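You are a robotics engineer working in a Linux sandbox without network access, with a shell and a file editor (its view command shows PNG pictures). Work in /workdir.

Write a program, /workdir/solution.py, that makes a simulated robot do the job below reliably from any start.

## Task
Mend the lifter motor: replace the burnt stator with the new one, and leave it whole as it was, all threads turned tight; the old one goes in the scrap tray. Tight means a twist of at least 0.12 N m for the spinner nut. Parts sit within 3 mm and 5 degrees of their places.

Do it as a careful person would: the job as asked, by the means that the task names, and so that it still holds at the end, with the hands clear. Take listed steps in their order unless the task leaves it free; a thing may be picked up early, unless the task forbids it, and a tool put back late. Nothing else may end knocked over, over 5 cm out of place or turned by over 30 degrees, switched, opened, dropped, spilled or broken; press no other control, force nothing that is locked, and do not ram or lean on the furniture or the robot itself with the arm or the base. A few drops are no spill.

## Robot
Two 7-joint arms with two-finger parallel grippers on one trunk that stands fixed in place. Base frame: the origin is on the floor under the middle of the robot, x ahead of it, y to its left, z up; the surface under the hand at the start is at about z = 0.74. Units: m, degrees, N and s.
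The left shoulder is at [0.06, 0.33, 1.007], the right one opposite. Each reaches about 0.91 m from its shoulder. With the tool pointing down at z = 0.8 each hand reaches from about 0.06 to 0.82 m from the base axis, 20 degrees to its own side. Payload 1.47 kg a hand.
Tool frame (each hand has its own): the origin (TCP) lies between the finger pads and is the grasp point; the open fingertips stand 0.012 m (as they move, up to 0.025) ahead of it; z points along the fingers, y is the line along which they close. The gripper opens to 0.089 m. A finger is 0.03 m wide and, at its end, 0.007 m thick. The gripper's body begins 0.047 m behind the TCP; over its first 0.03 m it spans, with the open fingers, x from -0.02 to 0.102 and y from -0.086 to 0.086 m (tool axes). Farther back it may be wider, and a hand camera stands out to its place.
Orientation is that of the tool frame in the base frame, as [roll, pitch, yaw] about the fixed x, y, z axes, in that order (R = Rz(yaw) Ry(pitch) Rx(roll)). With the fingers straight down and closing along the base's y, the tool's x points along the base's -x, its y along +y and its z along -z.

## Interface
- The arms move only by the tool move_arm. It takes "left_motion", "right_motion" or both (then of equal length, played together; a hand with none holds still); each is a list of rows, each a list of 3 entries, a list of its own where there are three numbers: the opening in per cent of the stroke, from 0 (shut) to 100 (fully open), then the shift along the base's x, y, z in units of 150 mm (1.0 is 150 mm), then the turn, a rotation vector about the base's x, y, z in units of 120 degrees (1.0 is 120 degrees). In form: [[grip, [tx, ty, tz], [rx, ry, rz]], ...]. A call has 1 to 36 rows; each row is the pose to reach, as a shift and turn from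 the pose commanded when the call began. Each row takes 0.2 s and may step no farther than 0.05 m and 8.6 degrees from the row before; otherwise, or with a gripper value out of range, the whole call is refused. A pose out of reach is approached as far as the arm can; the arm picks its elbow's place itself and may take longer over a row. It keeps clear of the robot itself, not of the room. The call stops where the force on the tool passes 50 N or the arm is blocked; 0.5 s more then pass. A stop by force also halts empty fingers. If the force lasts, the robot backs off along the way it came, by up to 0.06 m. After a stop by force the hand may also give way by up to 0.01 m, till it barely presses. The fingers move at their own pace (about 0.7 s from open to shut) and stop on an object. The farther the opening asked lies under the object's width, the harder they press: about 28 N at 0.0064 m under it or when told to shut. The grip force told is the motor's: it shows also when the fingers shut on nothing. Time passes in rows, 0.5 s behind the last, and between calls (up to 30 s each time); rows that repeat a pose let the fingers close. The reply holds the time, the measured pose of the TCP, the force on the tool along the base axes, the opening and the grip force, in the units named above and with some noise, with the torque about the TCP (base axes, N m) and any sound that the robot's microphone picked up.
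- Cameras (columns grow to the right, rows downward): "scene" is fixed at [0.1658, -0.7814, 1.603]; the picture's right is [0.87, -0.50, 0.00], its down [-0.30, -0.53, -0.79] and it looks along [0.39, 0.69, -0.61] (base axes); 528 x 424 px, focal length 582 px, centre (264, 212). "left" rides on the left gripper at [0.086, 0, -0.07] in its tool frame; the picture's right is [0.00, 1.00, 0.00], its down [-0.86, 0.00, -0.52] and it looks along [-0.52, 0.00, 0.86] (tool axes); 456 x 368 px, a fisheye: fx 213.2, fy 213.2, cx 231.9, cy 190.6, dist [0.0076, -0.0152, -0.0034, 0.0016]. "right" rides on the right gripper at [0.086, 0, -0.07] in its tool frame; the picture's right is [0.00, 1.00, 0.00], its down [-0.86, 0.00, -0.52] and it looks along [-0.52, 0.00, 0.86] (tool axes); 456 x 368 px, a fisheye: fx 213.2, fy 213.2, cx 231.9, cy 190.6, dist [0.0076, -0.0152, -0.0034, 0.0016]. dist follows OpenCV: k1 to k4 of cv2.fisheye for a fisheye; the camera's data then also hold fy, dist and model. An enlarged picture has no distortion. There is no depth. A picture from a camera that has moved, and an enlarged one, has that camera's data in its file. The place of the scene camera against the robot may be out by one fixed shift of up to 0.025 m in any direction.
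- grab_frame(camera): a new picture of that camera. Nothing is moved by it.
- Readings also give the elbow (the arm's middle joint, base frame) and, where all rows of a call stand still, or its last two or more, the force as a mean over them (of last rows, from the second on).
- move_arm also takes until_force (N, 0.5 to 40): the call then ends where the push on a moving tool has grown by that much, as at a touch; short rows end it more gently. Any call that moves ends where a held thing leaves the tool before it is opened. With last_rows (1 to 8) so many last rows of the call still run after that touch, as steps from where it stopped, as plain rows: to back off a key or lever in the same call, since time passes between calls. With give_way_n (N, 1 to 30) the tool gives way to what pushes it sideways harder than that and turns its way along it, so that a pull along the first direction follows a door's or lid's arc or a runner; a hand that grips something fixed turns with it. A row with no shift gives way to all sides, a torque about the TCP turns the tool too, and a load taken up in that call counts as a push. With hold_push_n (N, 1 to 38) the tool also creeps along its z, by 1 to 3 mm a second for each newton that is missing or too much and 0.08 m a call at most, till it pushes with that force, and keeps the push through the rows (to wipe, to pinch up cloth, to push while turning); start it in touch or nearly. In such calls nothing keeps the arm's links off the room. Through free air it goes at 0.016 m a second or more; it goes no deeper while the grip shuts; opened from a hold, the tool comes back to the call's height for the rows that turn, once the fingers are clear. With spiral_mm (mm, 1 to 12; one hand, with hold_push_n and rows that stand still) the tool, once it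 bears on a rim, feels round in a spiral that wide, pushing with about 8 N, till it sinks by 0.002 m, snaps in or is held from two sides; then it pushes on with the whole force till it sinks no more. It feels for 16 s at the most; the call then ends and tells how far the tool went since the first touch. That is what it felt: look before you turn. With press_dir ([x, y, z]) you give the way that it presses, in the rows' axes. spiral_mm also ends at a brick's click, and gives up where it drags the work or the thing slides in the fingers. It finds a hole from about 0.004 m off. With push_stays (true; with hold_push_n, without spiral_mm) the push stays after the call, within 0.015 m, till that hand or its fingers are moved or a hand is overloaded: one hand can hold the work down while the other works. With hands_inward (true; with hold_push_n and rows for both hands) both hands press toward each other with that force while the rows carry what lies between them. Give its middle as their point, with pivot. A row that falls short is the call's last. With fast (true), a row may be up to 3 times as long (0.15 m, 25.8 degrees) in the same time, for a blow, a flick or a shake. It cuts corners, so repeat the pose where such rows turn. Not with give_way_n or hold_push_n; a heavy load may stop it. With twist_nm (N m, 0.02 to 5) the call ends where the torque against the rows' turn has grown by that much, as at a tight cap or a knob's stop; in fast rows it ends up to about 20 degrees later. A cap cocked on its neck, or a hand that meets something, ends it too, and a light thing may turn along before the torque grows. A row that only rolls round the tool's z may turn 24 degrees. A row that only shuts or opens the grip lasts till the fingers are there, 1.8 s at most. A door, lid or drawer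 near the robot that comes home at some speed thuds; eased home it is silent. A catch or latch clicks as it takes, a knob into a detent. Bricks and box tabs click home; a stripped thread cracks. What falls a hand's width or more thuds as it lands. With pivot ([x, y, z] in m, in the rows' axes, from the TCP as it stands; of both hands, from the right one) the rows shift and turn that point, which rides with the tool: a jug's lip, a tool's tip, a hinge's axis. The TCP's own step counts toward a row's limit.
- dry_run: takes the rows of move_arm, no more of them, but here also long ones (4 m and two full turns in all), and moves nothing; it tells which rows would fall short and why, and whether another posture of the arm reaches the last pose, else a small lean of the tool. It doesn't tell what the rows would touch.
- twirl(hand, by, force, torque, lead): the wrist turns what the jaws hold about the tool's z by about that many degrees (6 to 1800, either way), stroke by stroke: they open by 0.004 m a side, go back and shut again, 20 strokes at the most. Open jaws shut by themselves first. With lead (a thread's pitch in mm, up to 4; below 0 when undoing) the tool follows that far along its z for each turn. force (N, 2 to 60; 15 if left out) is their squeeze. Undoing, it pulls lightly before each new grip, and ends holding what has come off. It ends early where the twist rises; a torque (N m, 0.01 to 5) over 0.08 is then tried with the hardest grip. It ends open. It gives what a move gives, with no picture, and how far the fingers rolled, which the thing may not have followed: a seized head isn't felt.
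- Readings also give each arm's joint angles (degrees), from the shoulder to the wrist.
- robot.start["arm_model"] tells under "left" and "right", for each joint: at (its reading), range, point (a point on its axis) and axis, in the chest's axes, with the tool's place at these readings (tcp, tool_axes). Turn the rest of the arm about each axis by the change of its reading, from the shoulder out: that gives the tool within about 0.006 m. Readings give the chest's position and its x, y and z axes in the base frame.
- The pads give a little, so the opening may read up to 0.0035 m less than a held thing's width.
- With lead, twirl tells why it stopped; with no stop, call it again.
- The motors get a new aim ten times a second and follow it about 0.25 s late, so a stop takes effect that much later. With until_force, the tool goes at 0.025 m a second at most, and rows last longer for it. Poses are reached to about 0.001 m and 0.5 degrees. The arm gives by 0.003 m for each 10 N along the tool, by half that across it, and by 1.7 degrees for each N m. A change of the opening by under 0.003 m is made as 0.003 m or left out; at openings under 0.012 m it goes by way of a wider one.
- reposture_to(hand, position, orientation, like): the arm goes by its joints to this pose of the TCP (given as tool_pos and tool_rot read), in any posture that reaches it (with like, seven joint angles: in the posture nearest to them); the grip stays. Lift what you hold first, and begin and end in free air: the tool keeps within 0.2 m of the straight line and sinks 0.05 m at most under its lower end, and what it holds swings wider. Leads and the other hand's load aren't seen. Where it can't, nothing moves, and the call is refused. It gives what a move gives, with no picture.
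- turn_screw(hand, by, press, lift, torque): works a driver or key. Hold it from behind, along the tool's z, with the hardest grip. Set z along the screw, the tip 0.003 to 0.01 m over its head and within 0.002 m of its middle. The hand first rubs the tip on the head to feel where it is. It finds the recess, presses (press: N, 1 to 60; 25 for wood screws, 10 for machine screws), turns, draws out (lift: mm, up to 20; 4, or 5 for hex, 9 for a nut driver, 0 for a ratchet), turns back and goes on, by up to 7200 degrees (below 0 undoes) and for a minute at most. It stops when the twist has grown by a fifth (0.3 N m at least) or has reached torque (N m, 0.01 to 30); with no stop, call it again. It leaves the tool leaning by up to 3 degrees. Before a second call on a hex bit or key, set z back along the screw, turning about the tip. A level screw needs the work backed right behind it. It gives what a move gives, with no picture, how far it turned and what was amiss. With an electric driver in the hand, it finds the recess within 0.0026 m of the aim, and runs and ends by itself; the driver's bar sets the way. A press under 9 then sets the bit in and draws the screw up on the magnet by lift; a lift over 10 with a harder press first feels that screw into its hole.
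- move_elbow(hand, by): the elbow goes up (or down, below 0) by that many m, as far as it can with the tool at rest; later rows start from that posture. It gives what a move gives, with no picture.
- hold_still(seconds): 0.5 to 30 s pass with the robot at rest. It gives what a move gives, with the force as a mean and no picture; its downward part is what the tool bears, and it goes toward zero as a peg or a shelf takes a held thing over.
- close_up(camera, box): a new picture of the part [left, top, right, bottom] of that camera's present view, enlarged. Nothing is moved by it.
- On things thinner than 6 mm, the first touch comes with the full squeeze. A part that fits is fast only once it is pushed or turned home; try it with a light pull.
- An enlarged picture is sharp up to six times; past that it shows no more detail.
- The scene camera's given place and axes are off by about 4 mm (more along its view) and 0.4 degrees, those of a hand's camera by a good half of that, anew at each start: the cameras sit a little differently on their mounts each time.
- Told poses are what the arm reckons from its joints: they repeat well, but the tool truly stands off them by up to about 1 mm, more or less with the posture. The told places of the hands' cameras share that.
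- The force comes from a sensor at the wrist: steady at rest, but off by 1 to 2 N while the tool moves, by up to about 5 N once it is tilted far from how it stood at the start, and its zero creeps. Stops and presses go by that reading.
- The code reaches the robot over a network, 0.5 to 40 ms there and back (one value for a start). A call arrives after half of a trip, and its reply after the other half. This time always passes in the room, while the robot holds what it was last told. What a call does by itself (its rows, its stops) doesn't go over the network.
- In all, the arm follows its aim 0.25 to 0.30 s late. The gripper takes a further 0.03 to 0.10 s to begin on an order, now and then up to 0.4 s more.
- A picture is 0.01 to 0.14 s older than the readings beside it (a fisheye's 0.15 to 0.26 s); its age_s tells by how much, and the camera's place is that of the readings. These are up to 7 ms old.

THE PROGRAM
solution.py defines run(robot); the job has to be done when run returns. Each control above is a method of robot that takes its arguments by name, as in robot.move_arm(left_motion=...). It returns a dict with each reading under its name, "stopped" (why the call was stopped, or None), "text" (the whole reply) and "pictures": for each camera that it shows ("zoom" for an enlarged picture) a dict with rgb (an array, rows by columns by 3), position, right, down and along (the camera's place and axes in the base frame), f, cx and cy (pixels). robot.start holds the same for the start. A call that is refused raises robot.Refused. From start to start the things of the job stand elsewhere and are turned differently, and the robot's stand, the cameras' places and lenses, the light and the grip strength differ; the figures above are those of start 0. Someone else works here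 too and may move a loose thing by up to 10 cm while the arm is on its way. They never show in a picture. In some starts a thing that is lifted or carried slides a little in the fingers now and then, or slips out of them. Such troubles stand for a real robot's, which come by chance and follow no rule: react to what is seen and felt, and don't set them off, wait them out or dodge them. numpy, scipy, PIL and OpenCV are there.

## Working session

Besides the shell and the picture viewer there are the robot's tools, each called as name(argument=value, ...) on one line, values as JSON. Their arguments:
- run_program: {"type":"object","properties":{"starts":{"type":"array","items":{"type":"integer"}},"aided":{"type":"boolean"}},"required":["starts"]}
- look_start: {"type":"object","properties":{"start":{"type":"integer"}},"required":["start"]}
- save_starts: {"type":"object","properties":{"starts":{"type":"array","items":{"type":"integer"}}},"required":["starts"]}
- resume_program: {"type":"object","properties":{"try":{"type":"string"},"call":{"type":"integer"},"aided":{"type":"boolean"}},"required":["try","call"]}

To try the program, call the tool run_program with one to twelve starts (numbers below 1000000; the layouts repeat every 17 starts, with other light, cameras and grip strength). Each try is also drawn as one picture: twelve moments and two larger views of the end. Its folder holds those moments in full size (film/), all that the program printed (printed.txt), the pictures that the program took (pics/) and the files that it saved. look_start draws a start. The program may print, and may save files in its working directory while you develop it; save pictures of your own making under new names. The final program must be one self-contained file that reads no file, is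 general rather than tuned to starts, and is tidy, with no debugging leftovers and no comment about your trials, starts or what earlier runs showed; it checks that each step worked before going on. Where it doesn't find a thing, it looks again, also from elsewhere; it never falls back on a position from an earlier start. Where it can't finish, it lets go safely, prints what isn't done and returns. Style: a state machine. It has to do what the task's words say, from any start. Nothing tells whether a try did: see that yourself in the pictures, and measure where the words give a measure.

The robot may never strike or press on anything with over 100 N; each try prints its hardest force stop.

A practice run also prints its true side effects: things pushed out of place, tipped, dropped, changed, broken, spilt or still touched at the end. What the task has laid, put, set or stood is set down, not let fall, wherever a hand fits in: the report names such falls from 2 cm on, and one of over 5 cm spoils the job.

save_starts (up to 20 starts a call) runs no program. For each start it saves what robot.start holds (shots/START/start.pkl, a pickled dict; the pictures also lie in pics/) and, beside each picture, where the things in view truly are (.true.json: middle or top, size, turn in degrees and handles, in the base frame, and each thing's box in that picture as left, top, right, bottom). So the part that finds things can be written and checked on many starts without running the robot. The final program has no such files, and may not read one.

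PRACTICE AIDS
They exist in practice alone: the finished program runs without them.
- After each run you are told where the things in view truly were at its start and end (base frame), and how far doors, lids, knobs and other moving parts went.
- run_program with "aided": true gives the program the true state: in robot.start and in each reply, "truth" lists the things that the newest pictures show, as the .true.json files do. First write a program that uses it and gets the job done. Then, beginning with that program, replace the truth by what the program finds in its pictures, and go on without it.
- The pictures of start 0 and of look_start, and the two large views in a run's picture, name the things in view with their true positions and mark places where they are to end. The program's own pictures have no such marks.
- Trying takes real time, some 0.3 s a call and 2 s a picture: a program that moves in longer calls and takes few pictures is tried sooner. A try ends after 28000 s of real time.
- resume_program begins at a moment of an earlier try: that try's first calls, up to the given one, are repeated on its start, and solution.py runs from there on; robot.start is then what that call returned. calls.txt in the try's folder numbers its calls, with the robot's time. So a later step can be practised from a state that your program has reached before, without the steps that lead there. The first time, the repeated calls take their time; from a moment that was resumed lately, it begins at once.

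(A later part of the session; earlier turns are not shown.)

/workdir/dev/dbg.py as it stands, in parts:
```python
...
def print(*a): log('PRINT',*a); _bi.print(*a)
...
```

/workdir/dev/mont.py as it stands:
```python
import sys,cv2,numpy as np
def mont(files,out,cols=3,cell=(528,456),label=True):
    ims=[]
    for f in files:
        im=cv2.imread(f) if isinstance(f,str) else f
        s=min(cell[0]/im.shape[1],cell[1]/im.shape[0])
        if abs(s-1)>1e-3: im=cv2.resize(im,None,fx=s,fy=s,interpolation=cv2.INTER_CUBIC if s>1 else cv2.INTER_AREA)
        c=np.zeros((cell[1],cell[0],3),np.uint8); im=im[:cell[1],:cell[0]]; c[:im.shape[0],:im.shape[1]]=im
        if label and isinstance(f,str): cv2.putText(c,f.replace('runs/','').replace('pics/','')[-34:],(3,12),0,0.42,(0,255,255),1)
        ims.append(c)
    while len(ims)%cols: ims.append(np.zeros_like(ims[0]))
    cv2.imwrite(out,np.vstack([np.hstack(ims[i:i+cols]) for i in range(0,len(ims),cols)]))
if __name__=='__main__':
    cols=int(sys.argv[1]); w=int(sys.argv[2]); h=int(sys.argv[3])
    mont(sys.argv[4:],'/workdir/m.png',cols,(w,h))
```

run_program(starts=[800,801,802,803,804,805,806,807,808,809,810,811])

```text
start 800: the program ran to its end; ended at 823 s after 304 calls; force stops 0; side effects: none; picture: runs/059_start800/film.png
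truly, at the start (base frame, m): new stator middle [0.708, 0.103, 0.761], turned 44.0 degrees; lifter propeller middle [0.74, 0.18, 0.808], turned -90.0 degrees; propeller washer middle [0.74, 0.18, 0.816], turned -90.0 degrees; motor bell middle [0.74, 0.18, 0.804], turned -90.0 degrees; spinner nut middle [0.74, 0.18, 0.832], turned -90.0 degrees; scrap tray top [0.751, -0.054, 0.754], turned -57.0 degrees; scrap tray middle [0.751, -0.055, 0.762], turned -57.0 degrees; orange crew t-shirt middle [0.498, -0.4, 0.77], its own corners (two of the hem, then the upper outer ends) [[0.421, -0.379, 0.742], [0.487, -0.429, 0.745], [0.486, -0.486, 0.741], [0.443, -0.311, 0.741]], the middle of its top edge [0.597, -0.425, 0.749], 18% lying open; motor boom middle [0.74, 0.246, 0.774], turned -90.0 degrees; motor repair board middle [0.74, 0.18, 0.755], turned -90.0 degrees
truly, at the end (base frame, m): lifter propeller middle [0.741, 0.181, 0.808], turned -90.0 degrees; propeller washer middle [0.74, 0.181, 0.816], turned -82.0 degrees; motor bell middle [0.74, 0.181, 0.804], turned 149.0 degrees; spinner nut middle [0.74, 0.181, 0.832], turned 36.0 degrees; burnt stator middle [0.752, -0.057, 0.76], turned -88.0 degrees; scrap tray top [0.751, -0.056, 0.754], turned -58.0 degrees; orange crew t-shirt middle [0.498, -0.4, 0.77], its own corners (two of the hem, then the upper outer ends) [[0.421, -0.379, 0.742], [0.487, -0.429, 0.745], [0.486, -0.486, 0.741], [0.443, -0.311, 0.741]], the middle of its top edge [0.597, -0.425, 0.749], 18% lying open; motor boom middle [0.74, 0.246, 0.774], turned -90.0 degrees; motor repair board middle [0.74, 0.18, 0.755], turned -90.0 degrees
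Setback while trying to fit the bell: the bell is no longer where it was.
The motor is mended, and the burnt stator lies in the scrap tray.

start 801: the program ran to its end; ended at 767 s after 278 calls; force stops 0; side effects: none; picture: runs/059_start801/film.png
truly, at the start (base frame, m): new stator middle [0.689, -0.028, 0.761], turned -99.0 degrees; lifter propeller middle [0.69, 0.08, 0.808], turned -90.0 degrees; propeller washer middle [0.69, 0.08, 0.816], turned -90.0 degrees; motor bell middle [0.69, 0.08, 0.804], turned -90.0 degrees; spinner nut middle [0.69, 0.08, 0.832], turned -90.0 degrees; scrap tray top [0.784, 0.0, 0.758], turned -147.0 degrees; motor boom middle [0.69, 0.145, 0.774], turned -90.0 degrees; motor repair board middle [0.69, 0.08, 0.755], turned -90.0 degrees
truly, at the end (base frame, m): lifter propeller middle [0.69, 0.08, 0.808], turned -88.0 degrees; propeller washer middle [0.69, 0.08, 0.816], turned -84.0 degrees; motor bell middle [0.69, 0.08, 0.804], turned -90.0 degrees; spinner nut middle [0.69, 0.08, 0.832], turned -42.0 degrees; burnt stator middle [0.785, -0.001, 0.765], turned -117.0 degrees; scrap tray top [0.784, 0.0, 0.758], turned -147.0 degrees; orange crew t-shirt middle [0.448, -0.5, 0.77], its own corners (two of the hem, then the upper outer ends) [[0.371, -0.479, 0.742], [0.437, -0.529, 0.745], [0.436, -0.586, 0.741], [0.393, -0.411, 0.741]], the middle of its top edge [0.547, -0.525, 0.749], 18% lying open; motor boom middle [0.69, 0.146, 0.774], turned -90.0 degrees; motor repair board middle [0.69, 0.08, 0.755], turned -90.0 degrees; video plug middle [0.504, 0.708, 0.746], turned 90.0 degrees
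The motor is mended, and the burnt stator lies in the scrap tray.

start 802: the program ran to its end; ended at 1294 s after 552 calls; force stops 0; side effects: none; picture: runs/059_start802/film.png
truly, at the start (base frame, m): new stator middle [0.682, -0.035, 0.761], turned -144.0 degrees; lifter propeller middle [0.69, 0.08, 0.808], turned -90.0 degrees; propeller washer middle [0.69, 0.08, 0.816], turned -90.0 degrees; motor bell middle [0.69, 0.08, 0.804], turned -90.0 degrees; spinner nut middle [0.69, 0.08, 0.832], turned -90.0 degrees; scrap tray top [0.773, -0.114, 0.758], turned 12.0 degrees; motor repair board middle [0.69, 0.08, 0.755], turned -90.0 degrees; scrap tray middle [0.773, -0.114, 0.766], turned 12.0 degrees; motor boom middle [0.69, 0.145, 0.774], turned -90.0 degrees
truly, at the end (base frame, m): new stator middle [0.69, 0.08, 0.785], turned -153.0 degrees; lifter propeller middle [0.69, 0.079, 0.808], turned -92.0 degrees; propeller washer middle [0.691, 0.08, 0.816], turned -81.0 degrees; motor bell middle [0.69, 0.08, 0.804], turned 29.0 degrees; spinner nut middle [0.69, 0.08, 0.832], turned -90.0 degrees; burnt stator middle [0.773, -0.113, 0.765], turned -63.0 degrees; scrap tray top [0.773, -0.114, 0.758], turned 12.0 degrees; orange crew t-shirt middle [0.448, -0.5, 0.77], its own corners (two of the hem, then the upper outer ends) [[0.371, -0.479, 0.742], [0.437, -0.529, 0.745], [0.436, -0.586, 0.741], [0.393, -0.411, 0.741]], the middle of its top edge [0.547, -0.525, 0.749], 18% lying open; motor boom middle [0.69, 0.145, 0.774], turned -90.0 degrees; motor repair board middle [0.69, 0.08, 0.755], turned -90.0 degrees; video plug middle [0.504, 0.708, 0.746], turned 90.0 degrees
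Setback while trying to lift off the propeller: the left arm stopped in row 10 (left hand): the held thing left the tool; the commanded pose is now the measured one.
Setback while trying to pull off the bell: the right arm stopped in row 7 (right hand): the held thing left the tool; the commanded pose is now the measured one.
Setback while trying to lay the burnt stator in the scrap tray: the right arm stopped in row 5 (right hand): the held thing left the tool; the commanded pose is now the measured one.
Setback while trying to stand the bell up: the bell lies otherwise than it seemed.
Setback while trying to fit the bell: the bell lies otherwise than it seemed.
Setback while trying to fit the propeller: the fingers did not get hold of the propeller.
The motor is mended, and the burnt stator lies in the scrap tray.

start 803: the program ran to its end; ended at 807 s after 290 calls; force stops 0; side effects: none; picture: runs/059_start803/film.png
truly, at the start (base frame, m): new stator middle [0.72, -0.189, 0.756], turned 40.0 degrees; lifter propeller middle [0.64, 0.03, 0.808], turned -90.0 degrees; propeller washer middle [0.64, 0.03, 0.816], turned -90.0 degrees; motor bell middle [0.64, 0.03, 0.804], turned -90.0 degrees; spinner nut middle [0.64, 0.03, 0.832], turned -90.0 degrees; scrap tray top [0.735, -0.081, 0.758], turned -5.0 degrees; motor boom middle [0.64, 0.096, 0.774], turned -90.0 degrees; motor repair board middle [0.64, 0.03, 0.755], turned -90.0 degrees; scrap tray middle [0.735, -0.081, 0.766], turned -5.0 degrees
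truly, at the end (base frame, m): new stator middle [0.64, 0.03, 0.785], turned -180.0 degrees; lifter propeller middle [0.64, 0.03, 0.808], turned -90.0 degrees; propeller washer middle [0.64, 0.029, 0.816], turned -95.0 degrees; motor bell middle [0.64, 0.03, 0.804], turned -91.0 degrees; spinner nut middle [0.64, 0.03, 0.832], turned 22.0 degrees; burnt stator middle [0.736, -0.081, 0.765], turned -42.0 degrees; scrap tray top [0.735, -0.081, 0.758], turned -5.0 degrees; orange crew t-shirt middle [0.399, -0.55, 0.77], its own corners (two of the hem, then the upper outer ends) [[0.321, -0.529, 0.742], [0.387, -0.579, 0.745], [0.386, -0.636, 0.741], [0.343, -0.461, 0.741]], the middle of its top edge [0.497, -0.575, 0.749], 18% lying open; motor boom middle [0.64, 0.095, 0.774], turned -90.0 degrees; video plug middle [0.453, 0.658, 0.746], turned 90.0 degrees; motor repair board middle [0.64, 0.03, 0.755], turned -90.0 degrees; scrap tray middle [0.735, -0.081, 0.766], turned -5.0 degrees
The motor is mended, and the burnt stator lies in the scrap tray.

start 804: the program ran to its end; ended at 835 s after 295 calls; force stops 0; side effects: none; picture: runs/059_start804/film.png
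truly, at the start (base frame, m): new stator middle [0.776, 0.071, 0.761], turned 101.0 degrees; lifter propeller middle [0.69, 0.08, 0.808], turned -90.0 degrees; propeller washer middle [0.69, 0.08, 0.816], turned -90.0 degrees; motor bell middle [0.69, 0.08, 0.804], turned -90.0 degrees; spinner nut middle [0.69, 0.08, 0.832], turned -90.0 degrees; scrap tray top [0.727, -0.155, 0.753], turned -16.0 degrees; motor boom middle [0.69, 0.146, 0.774], turned -90.0 degrees; motor repair board middle [0.69, 0.08, 0.755], turned -90.0 degrees; scrap tray middle [0.727, -0.156, 0.761], turned -16.0 degrees
truly, at the end (base frame, m): lifter propeller middle [0.691, 0.08, 0.808], turned -89.0 degrees; propeller washer middle [0.691, 0.08, 0.816], turned -79.0 degrees; motor bell middle [0.691, 0.08, 0.804], turned -90.0 degrees; spinner nut middle [0.691, 0.08, 0.832], turned 24.0 degrees; burnt stator middle [0.728, -0.158, 0.76], turned -46.0 degrees; scrap tray top [0.727, -0.157, 0.753], turned -15.0 degrees; orange crew t-shirt middle [0.449, -0.5, 0.77], its own corners (two of the hem, then the upper outer ends) [[0.371, -0.479, 0.742], [0.437, -0.529, 0.745], [0.436, -0.586, 0.741], [0.393, -0.411, 0.741]], the middle of its top edge [0.547, -0.525, 0.749], 18% lying open; motor boom middle [0.69, 0.146, 0.774], turned -90.0 degrees; scrap tray middle [0.727, -0.158, 0.761], turned -15.0 degrees; motor repair board middle [0.69, 0.08, 0.755], turned -90.0 degrees; video plug middle [0.503, 0.708, 0.746], turned 90.0 degrees
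The motor is mended, and the burnt stator lies in the scrap tray.

start 805: the program ran to its end; ended at 780 s after 303 calls; force stops 0; side effects: none; picture: runs/059_start805/film.png
truly, at the start (base frame, m): new stator middle [0.723, 0.141, 0.761], turned 149.0 degrees; lifter propeller middle [0.64, 0.13, 0.808], turned -90.0 degrees; propeller washer middle [0.64, 0.13, 0.816], turned -90.0 degrees; motor bell middle [0.64, 0.13, 0.804], turned -90.0 degrees; spinner nut middle [0.64, 0.13, 0.832], turned -90.0 degrees; scrap tray top [0.67, -0.109, 0.753], turned 133.0 degrees; motor boom middle [0.64, 0.195, 0.774], turned -90.0 degrees; scrap tray middle [0.67, -0.111, 0.761], turned 133.0 degrees
truly, at the end (base frame, m): new stator middle [0.641, 0.131, 0.785], turned 121.0 degrees; lifter propeller middle [0.641, 0.131, 0.808], turned -90.0 degrees; propeller washer middle [0.641, 0.13, 0.816], turned -83.0 degrees; motor bell middle [0.64, 0.13, 0.804], turned -90.0 degrees; spinner nut middle [0.64, 0.13, 0.832], turned -90.0 degrees; burnt stator middle [0.671, -0.111, 0.76], turned -78.0 degrees; scrap tray top [0.67, -0.111, 0.753], turned 132.0 degrees; orange crew t-shirt middle [0.398, -0.45, 0.77], its own corners (two of the hem, then the upper outer ends) [[0.321, -0.429, 0.742], [0.387, -0.479, 0.745], [0.386, -0.536, 0.741], [0.343, -0.361, 0.741]], the middle of its top edge [0.497, -0.475, 0.749], 18% lying open; motor boom middle [0.64, 0.196, 0.774], turned -90.0 degrees; motor repair board middle [0.64, 0.13, 0.755], turned -90.0 degrees; scrap tray middle [0.67, -0.112, 0.761], turned 132.0 degrees
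The motor is mended, and the burnt stator lies in the scrap tray.

start 806: the program ran to its end; ended at 874 s after 319 calls; force stops 0; side effects: none; picture: runs/059_start806/film.png
truly, at the start (base frame, m): new stator middle [0.745, -0.095, 0.761], turned -43.0 degrees; lifter propeller middle [0.69, 0.08, 0.808], turned -90.0 degrees; propeller washer middle [0.69, 0.08, 0.816], turned -90.0 degrees; motor bell middle [0.69, 0.08, 0.804], turned -90.0 degrees; spinner nut middle [0.69, 0.08, 0.832], turned -90.0 degrees; scrap tray top [0.784, 0.05, 0.758], turned 30.0 degrees; motor boom middle [0.69, 0.146, 0.774], turned -90.0 degrees; motor repair board middle [0.69, 0.08, 0.755], turned -90.0 degrees
truly, at the end (base frame, m): new stator middle [0.69, 0.08, 0.785], turned -31.0 degrees; lifter propeller middle [0.69, 0.08, 0.808], turned -90.0 degrees; propeller washer middle [0.69, 0.08, 0.816], turned -82.0 degrees; motor bell middle [0.69, 0.08, 0.804], turned -151.0 degrees; spinner nut middle [0.69, 0.08, 0.832], turned -47.0 degrees; burnt stator middle [0.784, 0.05, 0.765], turned -120.0 degrees; scrap tray top [0.784, 0.05, 0.758], turned 30.0 degrees; orange crew t-shirt middle [0.449, -0.5, 0.77], its own corners (two of the hem, then the upper outer ends) [[0.371, -0.479, 0.742], [0.437, -0.529, 0.745], [0.436, -0.586, 0.741], [0.393, -0.411, 0.741]], the middle of its top edge [0.547, -0.525, 0.749], 18% lying open; motor boom middle [0.69, 0.146, 0.774], turned -90.0 degrees; motor repair board middle [0.69, 0.08, 0.755], turned -90.0 degrees; video plug middle [0.503, 0.708, 0.746], turned 90.0 degrees
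Setback while trying to fit the new stator: the right arm stopped in row 5 (right hand): the held thing left the tool; the commanded pose is now the measured one.
Setback while trying to fit the bell: the left arm stopped in row 5 (left hand): the held thing left the tool; the commanded pose is now the measured one.
The motor is mended, and the burnt stator lies in the scrap tray.

start 807: the program ran to its end; ended at 16 s after 20 calls; force stops 0; side effects: none; picture: runs/059_start807/film.png
truly, at the start (base frame, m): new stator middle [0.605, 0.034, 0.761], turned -66.0 degrees; lifter propeller middle [0.64, 0.18, 0.808], turned -90.0 degrees; propeller washer middle [0.64, 0.18, 0.816], turned -90.0 degrees; motor bell middle [0.64, 0.18, 0.804], turned -90.0 degrees; spinner nut middle [0.64, 0.18, 0.832], turned -90.0 degrees; scrap tray top [0.713, 0.096, 0.758], turned 170.0 degrees; motor boom middle [0.64, 0.246, 0.774], turned -90.0 degrees; motor repair board middle [0.64, 0.18, 0.755], turned -90.0 degrees; scrap tray middle [0.713, 0.096, 0.766], turned 170.0 degrees
truly, at the end (base frame, m): new stator middle [0.605, 0.034, 0.761], turned -66.0 degrees; lifter propeller middle [0.64, 0.18, 0.808], turned -90.0 degrees; propeller washer middle [0.64, 0.18, 0.816], turned -90.0 degrees; motor bell middle [0.64, 0.18, 0.804], turned -90.0 degrees; spinner nut middle [0.64, 0.18, 0.832], turned -90.0 degrees; scrap tray top [0.713, 0.096, 0.758], turned 170.0 degrees; orange crew t-shirt middle [0.398, -0.4, 0.77], its own corners (two of the hem, then the upper outer ends) [[0.321, -0.379, 0.742], [0.387, -0.429, 0.745], [0.386, -0.486, 0.741], [0.343, -0.311, 0.741]], the middle of its top edge [0.497, -0.425, 0.749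], 18% lying open; motor boom middle [0.64, 0.246, 0.774], turned -90.0 degrees; motor repair board middle [0.64, 0.18, 0.755], turned -90.0 degrees; scrap tray middle [0.713, 0.096, 0.766], turned 170.0 degrees
Setback while trying to find the motor: the right camera does not see its fingers.
Setback while trying to find the motor: the right camera does not see its fingers.
Setback while trying to find the motor: the right camera does not see its fingers.
Setback while trying to find the motor: the right camera does not see its fingers.
Setback while trying to find the motor: the right camera does not see its fingers.
Setback while trying to find the motor: the right camera does not see its fingers.
Setback while trying to find the motor: the right camera does not see its fingers.
Setback while trying to find the motor: the right camera does not see its fingers.
Not done: could not find the motor, nor do what follows.

start 808: the program ran to its end; ended at 867 s after 338 calls; force stops 0; side effects: none; picture: runs/059_start808/film.png
truly, at the start (base frame, m): new stator middle [0.689, -0.152, 0.747], turned 95.0 degrees; lifter propeller middle [0.64, 0.08, 0.808], turned -90.0 degrees; propeller washer middle [0.64, 0.08, 0.816], turned -90.0 degrees; motor bell middle [0.64, 0.08, 0.804], turned -90.0 degrees; spinner nut middle [0.64, 0.08, 0.832], turned -90.0 degrees; scrap tray top [0.728, 0.124, 0.758], turned 179.0 degrees; motor boom middle [0.64, 0.146, 0.774], turned -90.0 degrees; motor repair board middle [0.64, 0.08, 0.755], turned -90.0 degrees; scrap tray middle [0.728, 0.124, 0.766], turned 179.0 degrees; orange crew t-shirt middle [0.399, -0.5, 0.77], its own corners (two of the hem, then the upper outer ends) [[0.321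, -0.479, 0.742], [0.387, -0.529, 0.745], [0.386, -0.586, 0.741], [0.343, -0.411, 0.741]], the middle of its top edge [0.497, -0.525, 0.749], 18% lying open
truly, at the end (base frame, m): new stator middle [0.64, 0.08, 0.785], turned 30.0 degrees; lifter propeller middle [0.641, 0.08, 0.808], turned -90.0 degrees; propeller washer middle [0.641, 0.08, 0.816], turned -94.0 degrees; motor bell middle [0.64, 0.08, 0.804], turned 150.0 degrees; spinner nut middle [0.64, 0.08, 0.832], turned 3.0 degrees; burnt stator middle [0.729, 0.124, 0.765], turned -166.0 degrees; scrap tray top [0.728, 0.124, 0.758], turned 179.0 degrees; orange crew t-shirt middle [0.399, -0.5, 0.77], its own corners (two of the hem, then the upper outer ends) [[0.321, -0.479, 0.742], [0.387, -0.529, 0.745], [0.386, -0.586, 0.741], [0.343, -0.411, 0.741]], the middle of its top edge [0.497, -0.525, 0.749], 18% lying open; motor boom middle [0.64, 0.145, 0.774], turned -90.0 degrees; motor repair board middle [0.64, 0.08, 0.755], turned -90.0 degrees; scrap tray middle [0.728, 0.124, 0.766], turned 179.0 degrees; video plug middle [0.453, 0.708, 0.746], turned 90.0 degrees
Setback while trying to fit the bell: the bell is no longer where it was.
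Setback while trying to fit the bell: the right arm fell short of its goal.
The motor is mended, and the burnt stator lies in the scrap tray.

start 809: the program ran to its end; ended at 776 s after 283 calls; force stops 0; side effects: none; picture: runs/059_start809/film.png
truly, at the start (base frame, m): new stator middle [0.664, -0.051, 0.761], turned 103.0 degrees; lifter propeller middle [0.69, 0.08, 0.808], turned -90.0 degrees; propeller washer middle [0.69, 0.08, 0.816], turned -90.0 degrees; motor bell middle [0.69, 0.08, 0.804], turned -90.0 degrees; spinner nut middle [0.69, 0.08, 0.832], turned -90.0 degrees; scrap tray top [0.781, 0.115, 0.758], turned -143.0 degrees; motor boom middle [0.69, 0.146, 0.774], turned -90.0 degrees
truly, at the end (base frame, m): new stator middle [0.69, 0.08, 0.785], turned 121.0 degrees; lifter propeller middle [0.69, 0.079, 0.808], turned -90.0 degrees; propeller washer middle [0.69, 0.08, 0.816], turned -82.0 degrees; motor bell middle [0.69, 0.08, 0.804], turned -90.0 degrees; spinner nut middle [0.69, 0.08, 0.832], turned -3.0 degrees; burnt stator middle [0.782, 0.114, 0.765], turned -112.0 degrees; scrap tray top [0.782, 0.115, 0.758], turned -143.0 degrees; orange crew t-shirt middle [0.448, -0.5, 0.77], its own corners (two of the hem, then the upper outer ends) [[0.371, -0.479, 0.742], [0.437, -0.529, 0.745], [0.436, -0.586, 0.741], [0.393, -0.411, 0.741]], the middle of its top edge [0.547, -0.525, 0.749], 18% lying open; motor boom middle [0.69, 0.146, 0.774], turned -90.0 degrees; motor repair board middle [0.69, 0.08, 0.755], turned -90.0 degrees; video plug middle [0.504, 0.708, 0.746], turned 90.0 degrees
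The motor is mended, and the burnt stator lies in the scrap tray.

start 810: the program ran to its end; ended at 800 s after 297 calls; force stops 0; side effects: none; picture: runs/059_start810/film.png
truly, at the start (base frame, m): new stator middle [0.715, 0.163, 0.761], turned -23.0 degrees; lifter propeller middle [0.64, 0.18, 0.808], turned -90.0 degrees; propeller washer middle [0.64, 0.18, 0.816], turned -90.0 degrees; motor bell middle [0.64, 0.18, 0.804], turned -90.0 degrees; spinner nut middle [0.64, 0.18, 0.832], turned -90.0 degrees; scrap tray top [0.677, -0.037, 0.756], turned 179.0 degrees; motor boom middle [0.64, 0.246, 0.774], turned -90.0 degrees; scrap tray middle [0.677, -0.04, 0.763], turned 179.0 degrees; motor repair board middle [0.64, 0.18, 0.755], turned -90.0 degrees; orange crew t-shirt middle [0.398, -0.4, 0.77], its own corners (two of the hem, then the upper outer ends) [[0.321, -0.379, 0.742], [0.387, -0.429, 0.745], [0.386, -0.486, 0.741], [0.343, -0.311, 0.741]], the middle of its top edge [0.497, -0.425, 0.749], 18% lying open
truly, at the end (base frame, m): new stator middle [0.641, 0.18, 0.785], turned 31.0 degrees; lifter propeller middle [0.64, 0.18, 0.808], turned -90.0 degrees; propeller washer middle [0.64, 0.18, 0.816], turned -82.0 degrees; motor bell middle [0.64, 0.18, 0.804], turned -90.0 degrees; spinner nut middle [0.64, 0.18, 0.832], turned -21.0 degrees; burnt stator middle [0.677, -0.057, 0.757], turned 136.0 degrees; scrap tray top [0.677, -0.04, 0.755], turned 180.0 degrees; orange crew t-shirt middle [0.398, -0.4, 0.77], its own corners (two of the hem, then the upper outer ends) [[0.321, -0.379, 0.742], [0.387, -0.429, 0.745], [0.386, -0.486, 0.741], [0.343, -0.311, 0.741]], the middle of its top edge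 [0.497, -0.425, 0.749], 18% lying open; motor boom middle [0.64, 0.246, 0.774], turned -90.0 degrees; motor repair board middle [0.64, 0.18, 0.755], turned -90.0 degrees; scrap tray middle [0.677, -0.043, 0.762], turned 180.0 degrees
The motor is mended, and the burnt stator lies in the scrap tray.

start 811: the program ran to its end; ended at 784 s after 290 calls; force stops 0; side effects: none; picture: runs/059_start811/film.png
truly, at the start (base frame, m): new stator middle [0.737, 0.085, 0.761], turned 35.0 degrees; lifter propeller middle [0.64, 0.13, 0.808], turned -90.0 degrees; propeller washer middle [0.64, 0.13, 0.816], turned -90.0 degrees; motor bell middle [0.64, 0.13, 0.804], turned -90.0 degrees; spinner nut middle [0.64, 0.13, 0.832], turned -90.0 degrees; scrap tray top [0.644, -0.098, 0.754], turned -176.0 degrees; motor boom middle [0.64, 0.195, 0.774], turned -90.0 degrees; motor repair board middle [0.64, 0.13, 0.755], turned -90.0 degrees; scrap tray middle [0.644, -0.1, 0.761], turned -176.0 degrees
truly, at the end (base frame, m): new stator middle [0.64, 0.131, 0.785], turned 60.0 degrees; lifter propeller middle [0.64, 0.13, 0.808], turned -90.0 degrees; propeller washer middle [0.64, 0.131, 0.816], turned -84.0 degrees; motor bell middle [0.64, 0.13, 0.804], turned -91.0 degrees; spinner nut middle [0.64, 0.13, 0.832], turned 36.0 degrees; burnt stator middle [0.645, -0.103, 0.759], turned 138.0 degrees; scrap tray top [0.644, -0.1, 0.753], turned -178.0 degrees; orange crew t-shirt middle [0.398, -0.45, 0.77], its own corners (two of the hem, then the upper outer ends) [[0.321, -0.429, 0.742], [0.387, -0.479, 0.745], [0.386, -0.536, 0.741], [0.343, -0.361, 0.741]], the middle of its top edge [0.497, -0.475, 0.749], 18% lying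 open; motor boom middle [0.64, 0.196, 0.774], turned -90.0 degrees; motor repair board middle [0.64, 0.13, 0.755], turned -90.0 degrees; scrap tray middle [0.644, -0.102, 0.761], turned -178.0 degrees
The motor is mended, and the burnt stator lies in the scrap tray.
```

```bash
cd /workdir && cat runs/059_start807/calls.txt | cut -c1-200 | head -12; ls runs/059_start807/pics; grep -n "does not see its fingers" -B45 -A25 sol/*.py | cut -d- -f2- | cut -c1-140
```

```text
1 3.8 s move_arm
2 7.4 s move_arm
3 7.4 s close_up
4 11.2 s move_arm
5 14.8 s move_arm
6 14.8 s close_up
7 14.9 s close_up
8 15.0 s close_up
9 15.0 s close_up
10 15.1 s close_up
11 15.2 s close_up
12 15.3 s close_up
000_left.json
000_left.png
000_right.json
000_right.png
000_scene.json
000_scene.png
004_zoom.json
004_zoom.png
008_zoom.json
008_zoom.png
009_zoom.json
009_zoom.png
010_zoom.json
010_zoom.png
011_zoom.json
011_zoom.png
012_zoom.json
012_zoom.png
013_zoom.json
013_zoom.png
014_zoom.json
014_zoom.png
015_zoom.json
015_zoom.png
016_zoom.json
016_zoom.png
017_zoom.json
017_zoom.png
018_zoom.json
018_zoom.png
019_zoom.json
019_zoom.png
020_zoom.json
020_zoom.png
021_zoom.json
021_zoom.png
022_zoom.json
022_zoom.png
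158-            if stopped:
159-                raise Trouble(f"the {self.side} arm {stopped}")
160-            if not self.is_at(poses[-1], 4 * MM, 3.0):
161-                shortfalls += 1
162-            elif not later:
163-                return
164-        self.cramped = True
165-        raise Trouble(f"the {self.side} arm fell short of its goal")
166-
167-    def relax(self):
168-        """Go home in a posture like the first one, which leaves all joints room."""
169-        with suppress(Trouble):
170-            self.move(Pose([*self.aim.pos[:2], self.home.pos[2]], self.aim.rot))
171-        angles = Rotation.from_matrix(self.home.rot).as_euler("xyz", degrees=True)
172-        self.rig.call("reposture_to", hand=self.side, position=self.home.pos.tolist(),
173-                      orientation=angles.tolist(), like=self.posture)
174-        self.aim, self.cramped = self.pose, False
175-
176-    def feel(self, goal, force, step=1.5 * MM):
177-        """Creep to goal; tells whether something stopped the hand on the way."""
178-        return any(self.play(poses, until_force=force)["stopped"] for poses in self.path(goal, step))
179-
180-    def press(self, force):
181-        """Push along the fingers for a moment, and ease off again."""
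182-        for push in (force, 1):
183-            self.play([self.aim] * 5, hold_push_n=push)
184-            self.aim = self.pose
185-
186-    def grip(self, opening):
187-        self.opening = opening
188-        self.play([self.aim])
189-
190-    def twirl(self, **arguments):
191-        reply = self.rig.call("twirl", hand=self.side, **arguments)
192-        self.aim = self.pose
193-        self.opening = 0.0 if self.read("grasp_force") > 5 else self.gap
194-        return reply
195-
196-    def calibrate(self):
197-        """Correct the camera's place on the hand by what it sees of the fingers."""
198-        view = self.look(self.pose(fingertip(self.gap) * UP), 0.12)
199-        outline, spread = finger_outline(self.gap), np.array([3 * MM] * 3 + [0] * 3)
200-        guesses = [view.tool + shift * unit(view.tool.pos - view.eye) for shift in (-3 * MM, 0, 3 * MM)]
201-        fit = match(outline, view, guesses, 6 * MM, spread)
202-        if fit.support < 0.5:
sol/d_arm.py:203:            raise Trouble(f"the {self.side} camera does not see its fingers")
204-        self.mount += -view.tool.inverse()(fit.pose.pos)
205-
206-    def look(self, point, field):
207-        """An enlarged picture about a point, showing a square of that width there."""
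208-        ray = (self.pose @ self.mount).inverse()(point)
209-        off_axis = np.radians(angle_between(ray, UP))
210-        pixel = [self.lens["cx"], self.lens["cy"]] + self.lens["f"] * off_axis * unit(ray[:2])
211-        size = np.array(self.lens["rgb"].shape[1::-1])
212-        half = int(np.clip(self.lens["f"] * np.arctan(field / 2 / norm(ray)), 36, size.min() / 2))
213-        middle = np.clip(np.round(pixel), half, size - half)
214-        box = [int(value) for value in np.append(middle - half, middle + half)]
215-        picture = self.rig.call("close_up", camera=self.side, box=box)["pictures"]["zoom"]
216-        # The camera's told place is steadier than the tool's, so the tool is placed from it.
217-        told = self.pose
218-        self.told_mounts.append(told.inverse()(picture["position"]))
219-        tool = Pose(picture["position"] - told.rot @ np.mean(self.told_mounts, axis=0), told.rot)
220-        return View(picture, tool(self.mount.pos), tool, self.balance)
221-
```

```bash
cd /workdir && python dev/mont.py 3 460 420 runs/059_start807/pics/000_right.png runs/059_start807/pics/004_zoom.png runs/059_start807/pics/008_zoom.png runs/059_start807/pics/000_scene.png runs/059_start806/pics/004_zoom.png runs/059_start806/pics/008_zoom.png; grep -n "def survey" -A50 sol/*.py | cut -d- -f3- | cut -c1-140; grep -n "def finger_outline" -A25 sol/*.py | cut -d- -f3-; grep -n "def match" -A32 sol/b_vis.py
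```

```text
sol/g_job.py:143:    def survey(self, _):
        for arm in self.arms:
            self.travel(arm, arm.home)
            arm.calibrate()
        self.find_motor()
        for arm in sorted(self.arms, key=lambda arm: arm is self.nearest(self.bench.motor.pos)):
            self.balance_colours(arm)
        self.bench.yaws[PROPELLER] = 90.0
        self.measure_turn(PROPELLER)
        self.propeller_yaw = self.bench.yaws[PROPELLER]
        self.done.add(State.SURVEY)

    def review(self, _):
        """Search for all that has been moved, or has not been seen since it was lost."""
        self.done.add(State.REVIEW)
        wanted = NEW_BUILD + [TRAY] + ([] if State.SCRAP in self.done else [BURNT])
        for part in self.strays() + [part for part in wanted if not self.bench.knows(part)]:
            with suppress(Trouble):
                self.find(part)

    def relocate(self, part):
        self.take(part, self.bench.pick_up(part, self.arms))
        self.park()

    def shove(self, part):
        """Stroke a part into the open, and have it searched for again."""
        stroke = self.bench.way_out(part, self.arms)
        self.bench.forget(part)
        if stroke is None:
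            raise Trouble("no hand has room to push it")
        arm, start, shift = stroke
        arm.opening = 0.0
        self.travel(arm, start + 0.03 * UP)
        self.lower(arm, start + 0.006 * UP)
        arm.feel(start + -0.0025 * UP, 3, step=MM)
        arm.feel(arm.aim + shift, 6, step=2.5 * MM)
        arm.move(arm.aim + 0.003 * (UP - unit(shift)))
        arm.move(self.above(arm.aim))

    def unscrew(self, nut):
        """Twirling with lead pulls at the nut, which can lift the boom: that is for the last turn."""
        for _ in range(6):
            plan = self.choose(nut, self.arms, CENTRED)
            self.reach(nut, plan)
            arm, turns = plan.arm, (THREAD_LENGTH - self.bench.slackness) / THREAD_PITCH
            if turns > 1.3:
                arm.twirl(by=-360 * min(turns - 0.5, 3), force=30, torque=0.6)
                continue
            if turns < 0.3:  # a nut that merely sits on its thread clings to it, so it is run on first
                arm.twirl(by=540, force=30, lead=THREAD_PITCH / MM)
            reply = arm.twirl(by=-900, force=30, lead=-THREAD_PITCH / MM)
sol/c_parts.py:24:def finger_outline(gap):
    """The edges of both fingers that a hand's camera sees, in the tool's frame."""
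    edges = []
    for sign in (-1, 1):
        corner, mirror = np.array([0, sign * gap / 2, fingertip(gap)]) / MM, np.array([1, sign, 1])
        for start, end, outward in (((16, 7.2, -5), (16, 7.2, -17), Y),
                                    ((15.4, 3, -1.35), (15.4, 6, -1.35), X),
                                    ((9, 0, -1.4), (-9, 0, -1.4), -Y),
                                    ((-14.2, 0, -6), (-14.2, 0, -14), -Y)):
            edges.append(line(corner + mirror * start, corner + mirror * end, mirror * outward, -LIGHT))
    return Outline(edges)


NUT_OUTLINE = Outline([rim(10.05, 11.65, ANY, NEAR, count=60)],
                      rings((9.95, 0.3), (9.95, 11.85), (9.4, 14), (8.67, 17), (6.96, 20),
                            (4.6, 22.5), (1.5, 24.5)))
WASHER_OUTLINE = Outline([rim(4.4, 6, ANY, count=30), rim(10.6, 6, LIGHT, NEAR)],
                         rings((10.9, 0.1), (10.9, 5.6)), RED)
HUB_OUTLINE = Outline([rim(3.3, 10, -LIGHT, count=30), rim(8.92, 9.6, ANY, count=60),
                       rim(8.9, 0, -BLUE, NEAR)])
BELL_OUTLINE = Outline(
    [rim(3.71, 17.8, -BLUE, count=16, centre=14.05 * toward(60.0 * k + 30)) for k in range(6)]
    + [rim(9.04, 21.3, -BLUE, FAR), rim(2, 46, ANY, count=16), rim(3, 44.7, ANY, FAR, count=24)],
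    rings((21.06, 0), (21.06, 16.1), (19.5, 17.8)), BLUE)
POST_OUTLINE = Outline([rim(6.06, 14.5, LIGHT, NEAR), rim(4.83, 17, LIGHT, FAR),
                        rim(3.55, 17, ANY, NEAR), rim(21.07, -0.6, ANY, FAR, count=80)])
211:def match(outline, view, guesses, radius, spread, axes=None, tries=4):
212-    """The best fit of an outline that lies within radius of one of the guessed poses."""
213-    starts = slide(outline, view, guesses, radius)[:tries]
214-    return max((refine(outline, [view], pose, spread, axes) for pose in starts),
215-               key=lambda fit: fit.support)
216-
217-
218-def patches(view, part, level, ignore=None, any_colour=False):
219-    """Rough poses of the patches of a part's colour on a level plane, the likeliest first."""
220-    cell = 1.5 * MM
221-    columns, rows = np.meshgrid(np.arange(400), np.arange(400))
222-    corner = view.hit(view.centre, level) - 200 * cell * (X + Y)
223-    points = corner + cell * np.dstack([columns, rows, 0 * rows])
224-    mask = view.stands_out(points) if any_colour else view.shows(part.colour, points)
225-    mask &= ~view.behind_fingers(points)
226-    if ignore:
227-        mask[mask] = ~covered(points[mask], view.eye, ignore)
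228-
229-    def morph(image, operation, size):
230-        disc = cv2.getStructuringElement(cv2.MORPH_ELLIPSE, (int(size / cell) | 1,) * 2)
231-        return cv2.morphologyEx(image.astype(np.uint8), operation, disc)
232-
233-    if any_colour:
234-        mask = morph(morph(mask, cv2.MORPH_CLOSE, 5 * MM), cv2.MORPH_OPEN, 8 * MM)
235-    else:
236-        too_wide = morph(morph(mask, cv2.MORPH_OPEN, part.patch), cv2.MORPH_DILATE, 12 * MM)
237-        mask = morph(mask & (too_wide == 0), cv2.MORPH_CLOSE, 16 * MM)
238-    found = []
239-    for contour in cv2.findContours(mask, cv2.RETR_EXTERNAL, cv2.CHAIN_APPROX_SIMPLE)[0]:
240-        middle, size, angle = cv2.minAreaRect(contour)
241-        misfit = norm(np.log((np.sort(size) + 1) * cell / [part.width, part.length]))
242-        yaw = angle if size[0] > size[1] else angle + 90.0
243-        found.append((misfit, Pose(corner + cell * np.append(middle, 0.0), turn(yaw * UP))))
```

View /workdir/m.png

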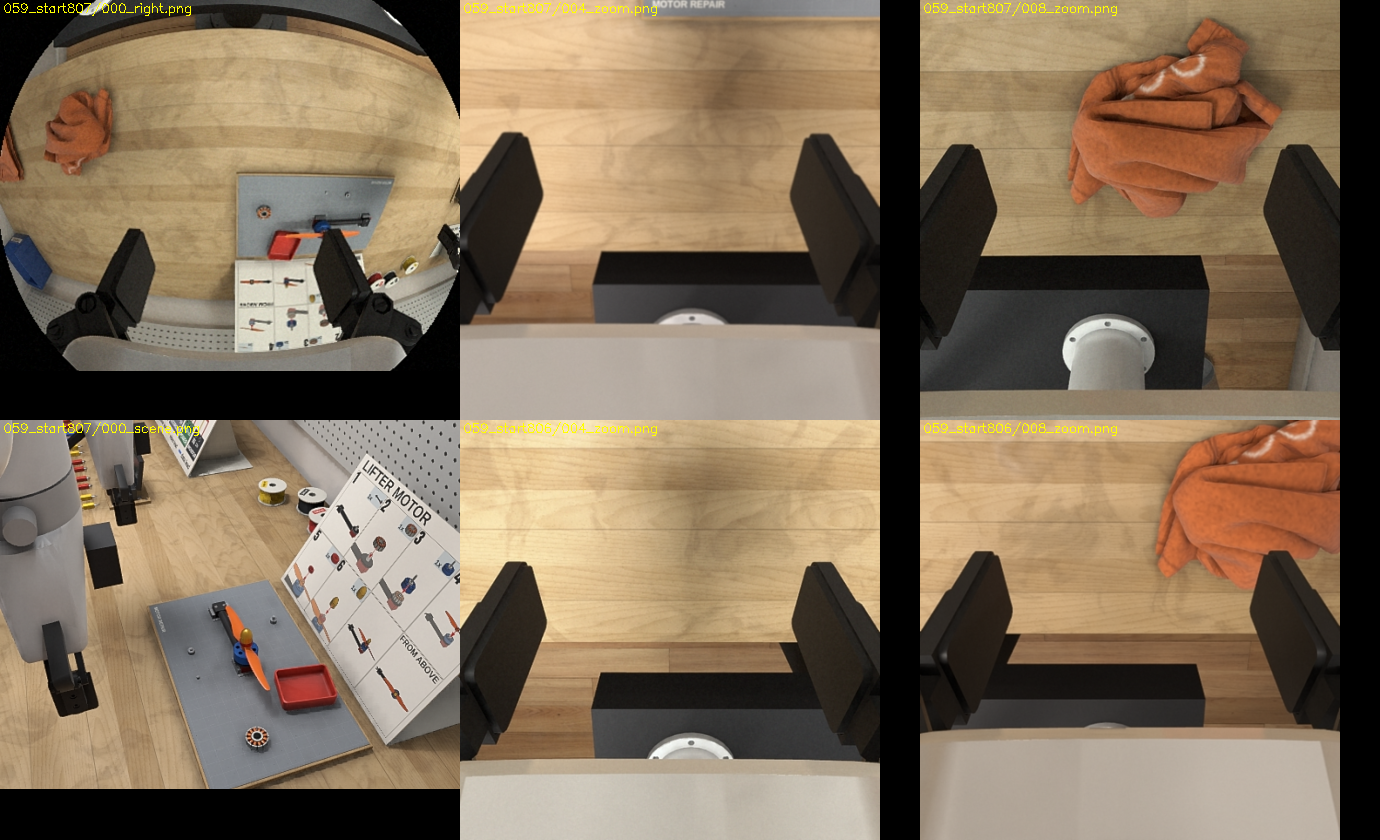

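```bash
cd /workdir && for f in 807/pics/000_right 807/pics/000_left 807/pics/004_zoom 807/pics/008_zoom 806/pics/000_right 806/pics/008_zoom; do echo $f; cat runs/059_start$f.json; echo; done; sed -n 60,125p sol/d_arm.py; python -c "
from PIL import Image
for f in ['807/pics/008_zoom','807/pics/004_zoom','806/pics/008_zoom','807/pics/000_right','806/pics/000_right']: print(Image.open('runs/059_start'+f+'.png').size)"
```

```text
807/pics/000_right
{"position": [0.3048, -0.0349, 1.1672], "right": [-0.0003, 1.0, 0.001], "down": [0.855, -0.0003, 0.5186], "along": [0.5186, 0.0009, -0.855], "f": 213.2, "cx": 231.9, "cy": 190.6, "fy": 213.2, "dist": [0.0076, -0.0152, -0.0034, 0.0016], "model": "fisheye", "age_s": 0.243}
807/pics/000_left
{"position": [0.4059, 0.3753, 1.0683], "right": [-0.0008, 1.0, -0.0003], "down": [0.8551, 0.0009, 0.5184], "along": [0.5183, 0.0002, -0.8551], "f": 213.2, "cx": 231.9, "cy": 190.6, "fy": 213.2, "dist": [0.0076, -0.0152, -0.0034, 0.0016], "model": "fisheye", "age_s": 0.18}
807/pics/004_zoom
{"position": [0.5449, 0.3597, 1.0903], "right": [-0.002, -1.0, 0.0018], "down": [-0.9608, 0.0024, 0.2773], "along": [-0.2773, -0.0011, -0.9608], "f": 361.1, "cx": 230.4, "cy": 90.0, "age_s": 0.181}
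807/pics/008_zoom
{"position": [0.5454, -0.3601, 1.0894], "right": [-0.0031, -1.0, 0.0003], "down": [-0.9602, 0.003, 0.2795], "along": [-0.2795, 0.0005, -0.9602], "f": 361.1, "cx": 227.5, "cy": 90.3, "age_s": 0.239}
806/pics/000_right
{"position": [0.2934, -0.097, 1.1373], "right": [0.0004, 1.0, 0.0009], "down": [0.8561, -0.0007, 0.5168], "along": [0.5168, 0.0006, -0.8561], "f": 213.2, "cx": 231.9, "cy": 190.6, "fy": 213.2, "dist": [0.0076, -0.0152, -0.0034, 0.0016], "model": "fisheye", "age_s": 0.205}
806/pics/008_zoom
{"position": [0.5445, -0.3594, 1.0899], "right": [0.0036, -1.0, 0.0015], "down": [-0.9597, -0.0031, 0.2811], "along": [-0.2811, -0.0025, -0.9597], "f": 359.8, "cx": 227.5, "cy": 88.1, "age_s": 0.221}
        start = rig.robot.start
        chest = Pose(start["chest position"], np.array(start["chest axes"]).T)
        model = start["arm_model"][side]
        self.shoulder = chest(model["point"][0])
        self.roll_sense = -np.sign(np.dot(model["axis"][6], model["tool_axes"][2]))
        self.home = Pose(self.shoulder * [1, 1.09, 0] + [0.42, 0, 1.0], tool_rot(0, 15))
        self.posture = [*self.read("joint angles")[:6], 0.0]
        self.cramped = False
        self.aim = self.pose
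        self.opening = self.gap
        self.lens = start["pictures"][side]
        lens_axes = np.array([self.lens[name] for name in ("right", "down", "along")]).T
        self.mount = self.pose.inverse() @ Pose(self.lens["position"], lens_axes)
        self.told_mounts = [self.mount.pos]
        self.balance = np.ones(3)

    def read(self, name):
        return self.rig.readings[f"{self.side}_{name}"]

    @property
    def pose(self):
        rot = Rotation.from_euler("xyz", self.read("tool_rot"), degrees=True).as_matrix()
        return Pose(self.read("tool_pos"), rot)

    @property
    def gap(self):
        return self.read("finger_gap")

    @property
    def last_joint(self):
        return self.roll_sense * self.read("joint angles")[6]

    @property
    def load(self):
        """The weight that hangs on the tool."""
        return -self.rig.readings.get(f"{self.side}_mean force", self.read("wrist_force"))[2]

    def holds(self, width):
        return self.opening == 0 and -3.5 * MM < self.gap - width < 2.5 * MM

    def outward(self, point):
        return azimuth(point - self.shoulder)

    def roll(self, pose):
        """Heading from the outward direction, which is about the last joint's angle."""
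        return wrap(heading_of(pose.rot) - self.outward(pose.pos))

    def slack(self, pose):
        """How much farther the arm could stretch at that pose."""
        wrist = pose.raised(-0.247).pos - self.shoulder
        across = norm(np.cross(wrist, pose.axis)) - 0.076
        return 0.649 - np.hypot(wrist @ pose.axis, across)

    def is_at(self, pose, shift, swing):
        reached = self.pose
        return norm(reached.pos - pose.pos) < shift and norm(turn_of(reached.rot @ pose.rot.T)) < swing

    def path(self, goal, step):
        """Poses on the straight way to goal, rolling the way that the last joint allows."""
        start, joint = self.aim, self.last_joint
        first = self.outward(start.pos) + joint + wrap(self.roll(start) - joint)
        swing = self.outward(goal.pos) + self.roll(goal) - first
        if abs(wrap(swing)) < 2.0:
            swing = wrap(swing)
        bend = turn_of(turn(-swing * UP) @ goal.rot @ start.rot.T)
        shift = goal.pos - start.pos
(456, 456)
(456, 456)
(456, 456)
(456, 368)
(456, 368)
```

```bash
cd /workdir && sed -n 82,216p sol/b_vis.py
```

```text
def edge(points, tangents, outward, tint, side=ALL):
    return Edge(*np.broadcast_arrays(points * MM, tangents, outward, tint, side[0] * outward + side[1] * UP))


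def ring(radius, height, count=180):
    return radius * toward(np.arange(count) * 360.0 / count) + height * UP


def rim(radius, height, tint, side=TOP, count=40, centre=0.0):
    outward = ring(1.0, 0.0, count)
    points = ring(radius, height, count) + centre
    return edge(points, np.cross(UP, outward), outward, tint, side)


def line(start, end, outward, tint, count=12):
    points = np.linspace(start, end, count)
    return edge(points, unit(points[-1] - points[0]), np.array(outward, float), tint)


def silhouette(view, cloud, count=90):
    """Evenly spaced points round the image of a convex body, and their outward normals."""
    pixels = view.project(cloud)
    corners = cv2.convexHull(pixels.astype(np.float32), returnPoints=False)[:, 0]
    corners = np.append(corners, corners[0])
    sides = np.diff(pixels[corners], axis=0)
    way = np.append(0.0, np.cumsum(norm(sides)))
    stops = (np.arange(count) + 0.5) * way[-1] / count
    points = np.column_stack([np.interp(stops, way, column) for column in cloud[corners].T])
    return points, unit(sides[np.searchsorted(way, stops) - 1, ::-1] * [1, -1])


class Outline:
    """What a thing shows in a picture: the silhouette of its convex hull, and edges on it."""

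    def __init__(self, edges=(), hull=(), tint=ANY):
        self.edges = Edge(*map(np.concatenate, zip(*edges))) if edges else None
        self.hull = np.concatenate(hull) * MM if hull else None
        self.tint = tint

    def trace(self, pose, view):
        """Points of the outline in the room, with their image normals and their tints."""
        pieces = []
        if self.hull is not None:
            points, normals = silhouette(view, pose(self.hull))
            pieces.append((points, normals, np.tile(self.tint, (len(points), 1))))
        if self.edges is not None:
            edges = self.edges
            sight = unit(pose.inverse()(view.eye) - edges.points.mean(axis=0))
            seen = edges.facing @ sight >= 0.1 * norm(edges.facing) + 0.3 * np.abs(edges.facing[:, 2])
            points = pose(edges.points[seen])
            tangents, outward = (
                view.project(points + 0.1 * MM * way[seen] @ pose.rot.T) - view.project(points)
                for way in (edges.tangents, edges.outward))
            normals = unit(tangents[:, ::-1] * [1, -1])
            normals *= np.sign(np.sum(normals * outward, axis=1))[:, None]
            pieces.append((points, normals, edges.tints[seen]))
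        return [np.concatenate(column) for column in zip(*pieces)]


def contrast(gradients, tints):
    """Strength of the expected kind of edge, from outward colour gradients (n, k, 3)."""
    tinted = -np.einsum("nkc,nc->nk", gradients, tints)
    return np.where(tints.any(axis=1)[:, None], tinted, 0.6 * norm(gradients))


def find_edges(view, pixels, normals, tints, span):
    """Offset along each normal to the best edge within span pixels, and whether there is one."""
    steps = np.arange(-span, span + 0.1, 0.5)
    colours = sample(view.rgb, pixels[:, None] + steps[:, None] * normals[:, None])
    strength = contrast(np.gradient(colours, 0.5, axis=1), tints)
    before, middle, after = strength[:, :-2], strength[:, 1:-1], strength[:, 2:]
    peaks = (middle >= before) & (middle > after) & (middle > 2.0)
    merit = peaks * np.sqrt(np.abs(middle)) * np.exp(-(steps[1:-1] / span) ** 2)
    best = np.arange(len(pixels)), np.argmax(merit, axis=1)
    bend = np.minimum(before[best] - 2 * middle[best] + after[best], -1e-6)
    offsets = steps[1:-1][best[1]] + 0.25 * np.clip((before[best] - after[best]) / bend, -1, 1)
    return offsets, peaks[best] & view.contains(pixels)


def slide(outline, view, guesses, radius):
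    """Slide each guessed pose across the picture to where its outline matches; best first."""
    span = radius * view.scale(guesses[0].pos)
    pitch = max(span / 16, 1.5)
    steps = np.arange(-span, span + 0.1, pitch)
    shifts = np.array(list(itertools.product(steps, steps)))
    soft = cv2.GaussianBlur(view.rgb, (0, 0), max(0.7 * pitch, 1.5))
    down, right = np.gradient(soft * max(0.7 * pitch, 1.5), axis=(0, 1))
    found = []
    for pose in guesses:
        points, normals, tints = (column[::2] for column in outline.trace(pose, view))
        pixels = view.project(points)[:, None] + shifts
        gradients = (sample(right, pixels) * normals[:, None, :1]
                     + sample(down, pixels) * normals[:, None, 1:])
        scores = np.mean(np.tanh(contrast(gradients, tints) / 12) * view.contains(pixels), axis=0)
        middle = points.mean(axis=0)
        moved = view.hit(view.project(middle) + shifts[np.argmax(scores)], middle[2])
        found.append((scores.max(), pose + (moved - middle)))
    return [pose for _, pose in sorted(found, key=lambda pair: -pair[0])]


def refine(outline, views, guess, spread, axes=None, spans=(10, 7, 5, 4, 3, 3)):
    """Fit a pose to the edges. spread: expected error along, then about, axes or the guess's."""
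    frame = np.kron(np.eye(2), guess.rot if axes is None else axes)
    spread = np.concatenate([spread[:3], np.radians(spread[3:])]) + 1e-7
    prior = frame @ np.diag(spread ** -2.0) @ frame.T
    pose, support = guess, 0.0
    for span in spans:
        rows, misses, matched = [], [], []
        for view in views:
            points, normals, tints = outline.trace(pose, view)
            offsets, found = find_edges(view, view.project(points), normals, tints, span)
            slopes = view.slopes(points, normals)
            rows.append(np.hstack([slopes, np.cross(points - pose.pos, slopes)])[found])
            misses.append(offsets[found])
            matched.append(found & (np.abs(offsets) < 1.5))
        rows, misses = np.concatenate(rows), np.concatenate(misses)
        support = sum(map(np.sum, matched)) / max(sum(map(len, matched)), 60)
        drift = np.append(pose.pos - guess.pos, np.radians(turn_of(pose.rot @ guess.rot.T)))
        step = np.zeros(6)
        for _ in range(4):
            weights = 0.25 / (1 + ((misses - rows @ step) / (0.3 * span)) ** 2)
            step = np.linalg.solve(rows.T * weights @ rows + prior,
                                   rows.T * weights @ misses - prior @ drift)
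        pose = Pose(pose.pos + step[:3], turn(np.degrees(step[3:])) @ pose.rot)
    return Fit(pose, support)


def match(outline, view, guesses, radius, spread, axes=None, tries=4):
    """The best fit of an outline that lies within radius of one of the guessed poses."""
    starts = slide(outline, view, guesses, radius)[:tries]
    return max((refine(outline, [view], pose, spread, axes) for pose in starts),
               key=lambda fit: fit.support)
```

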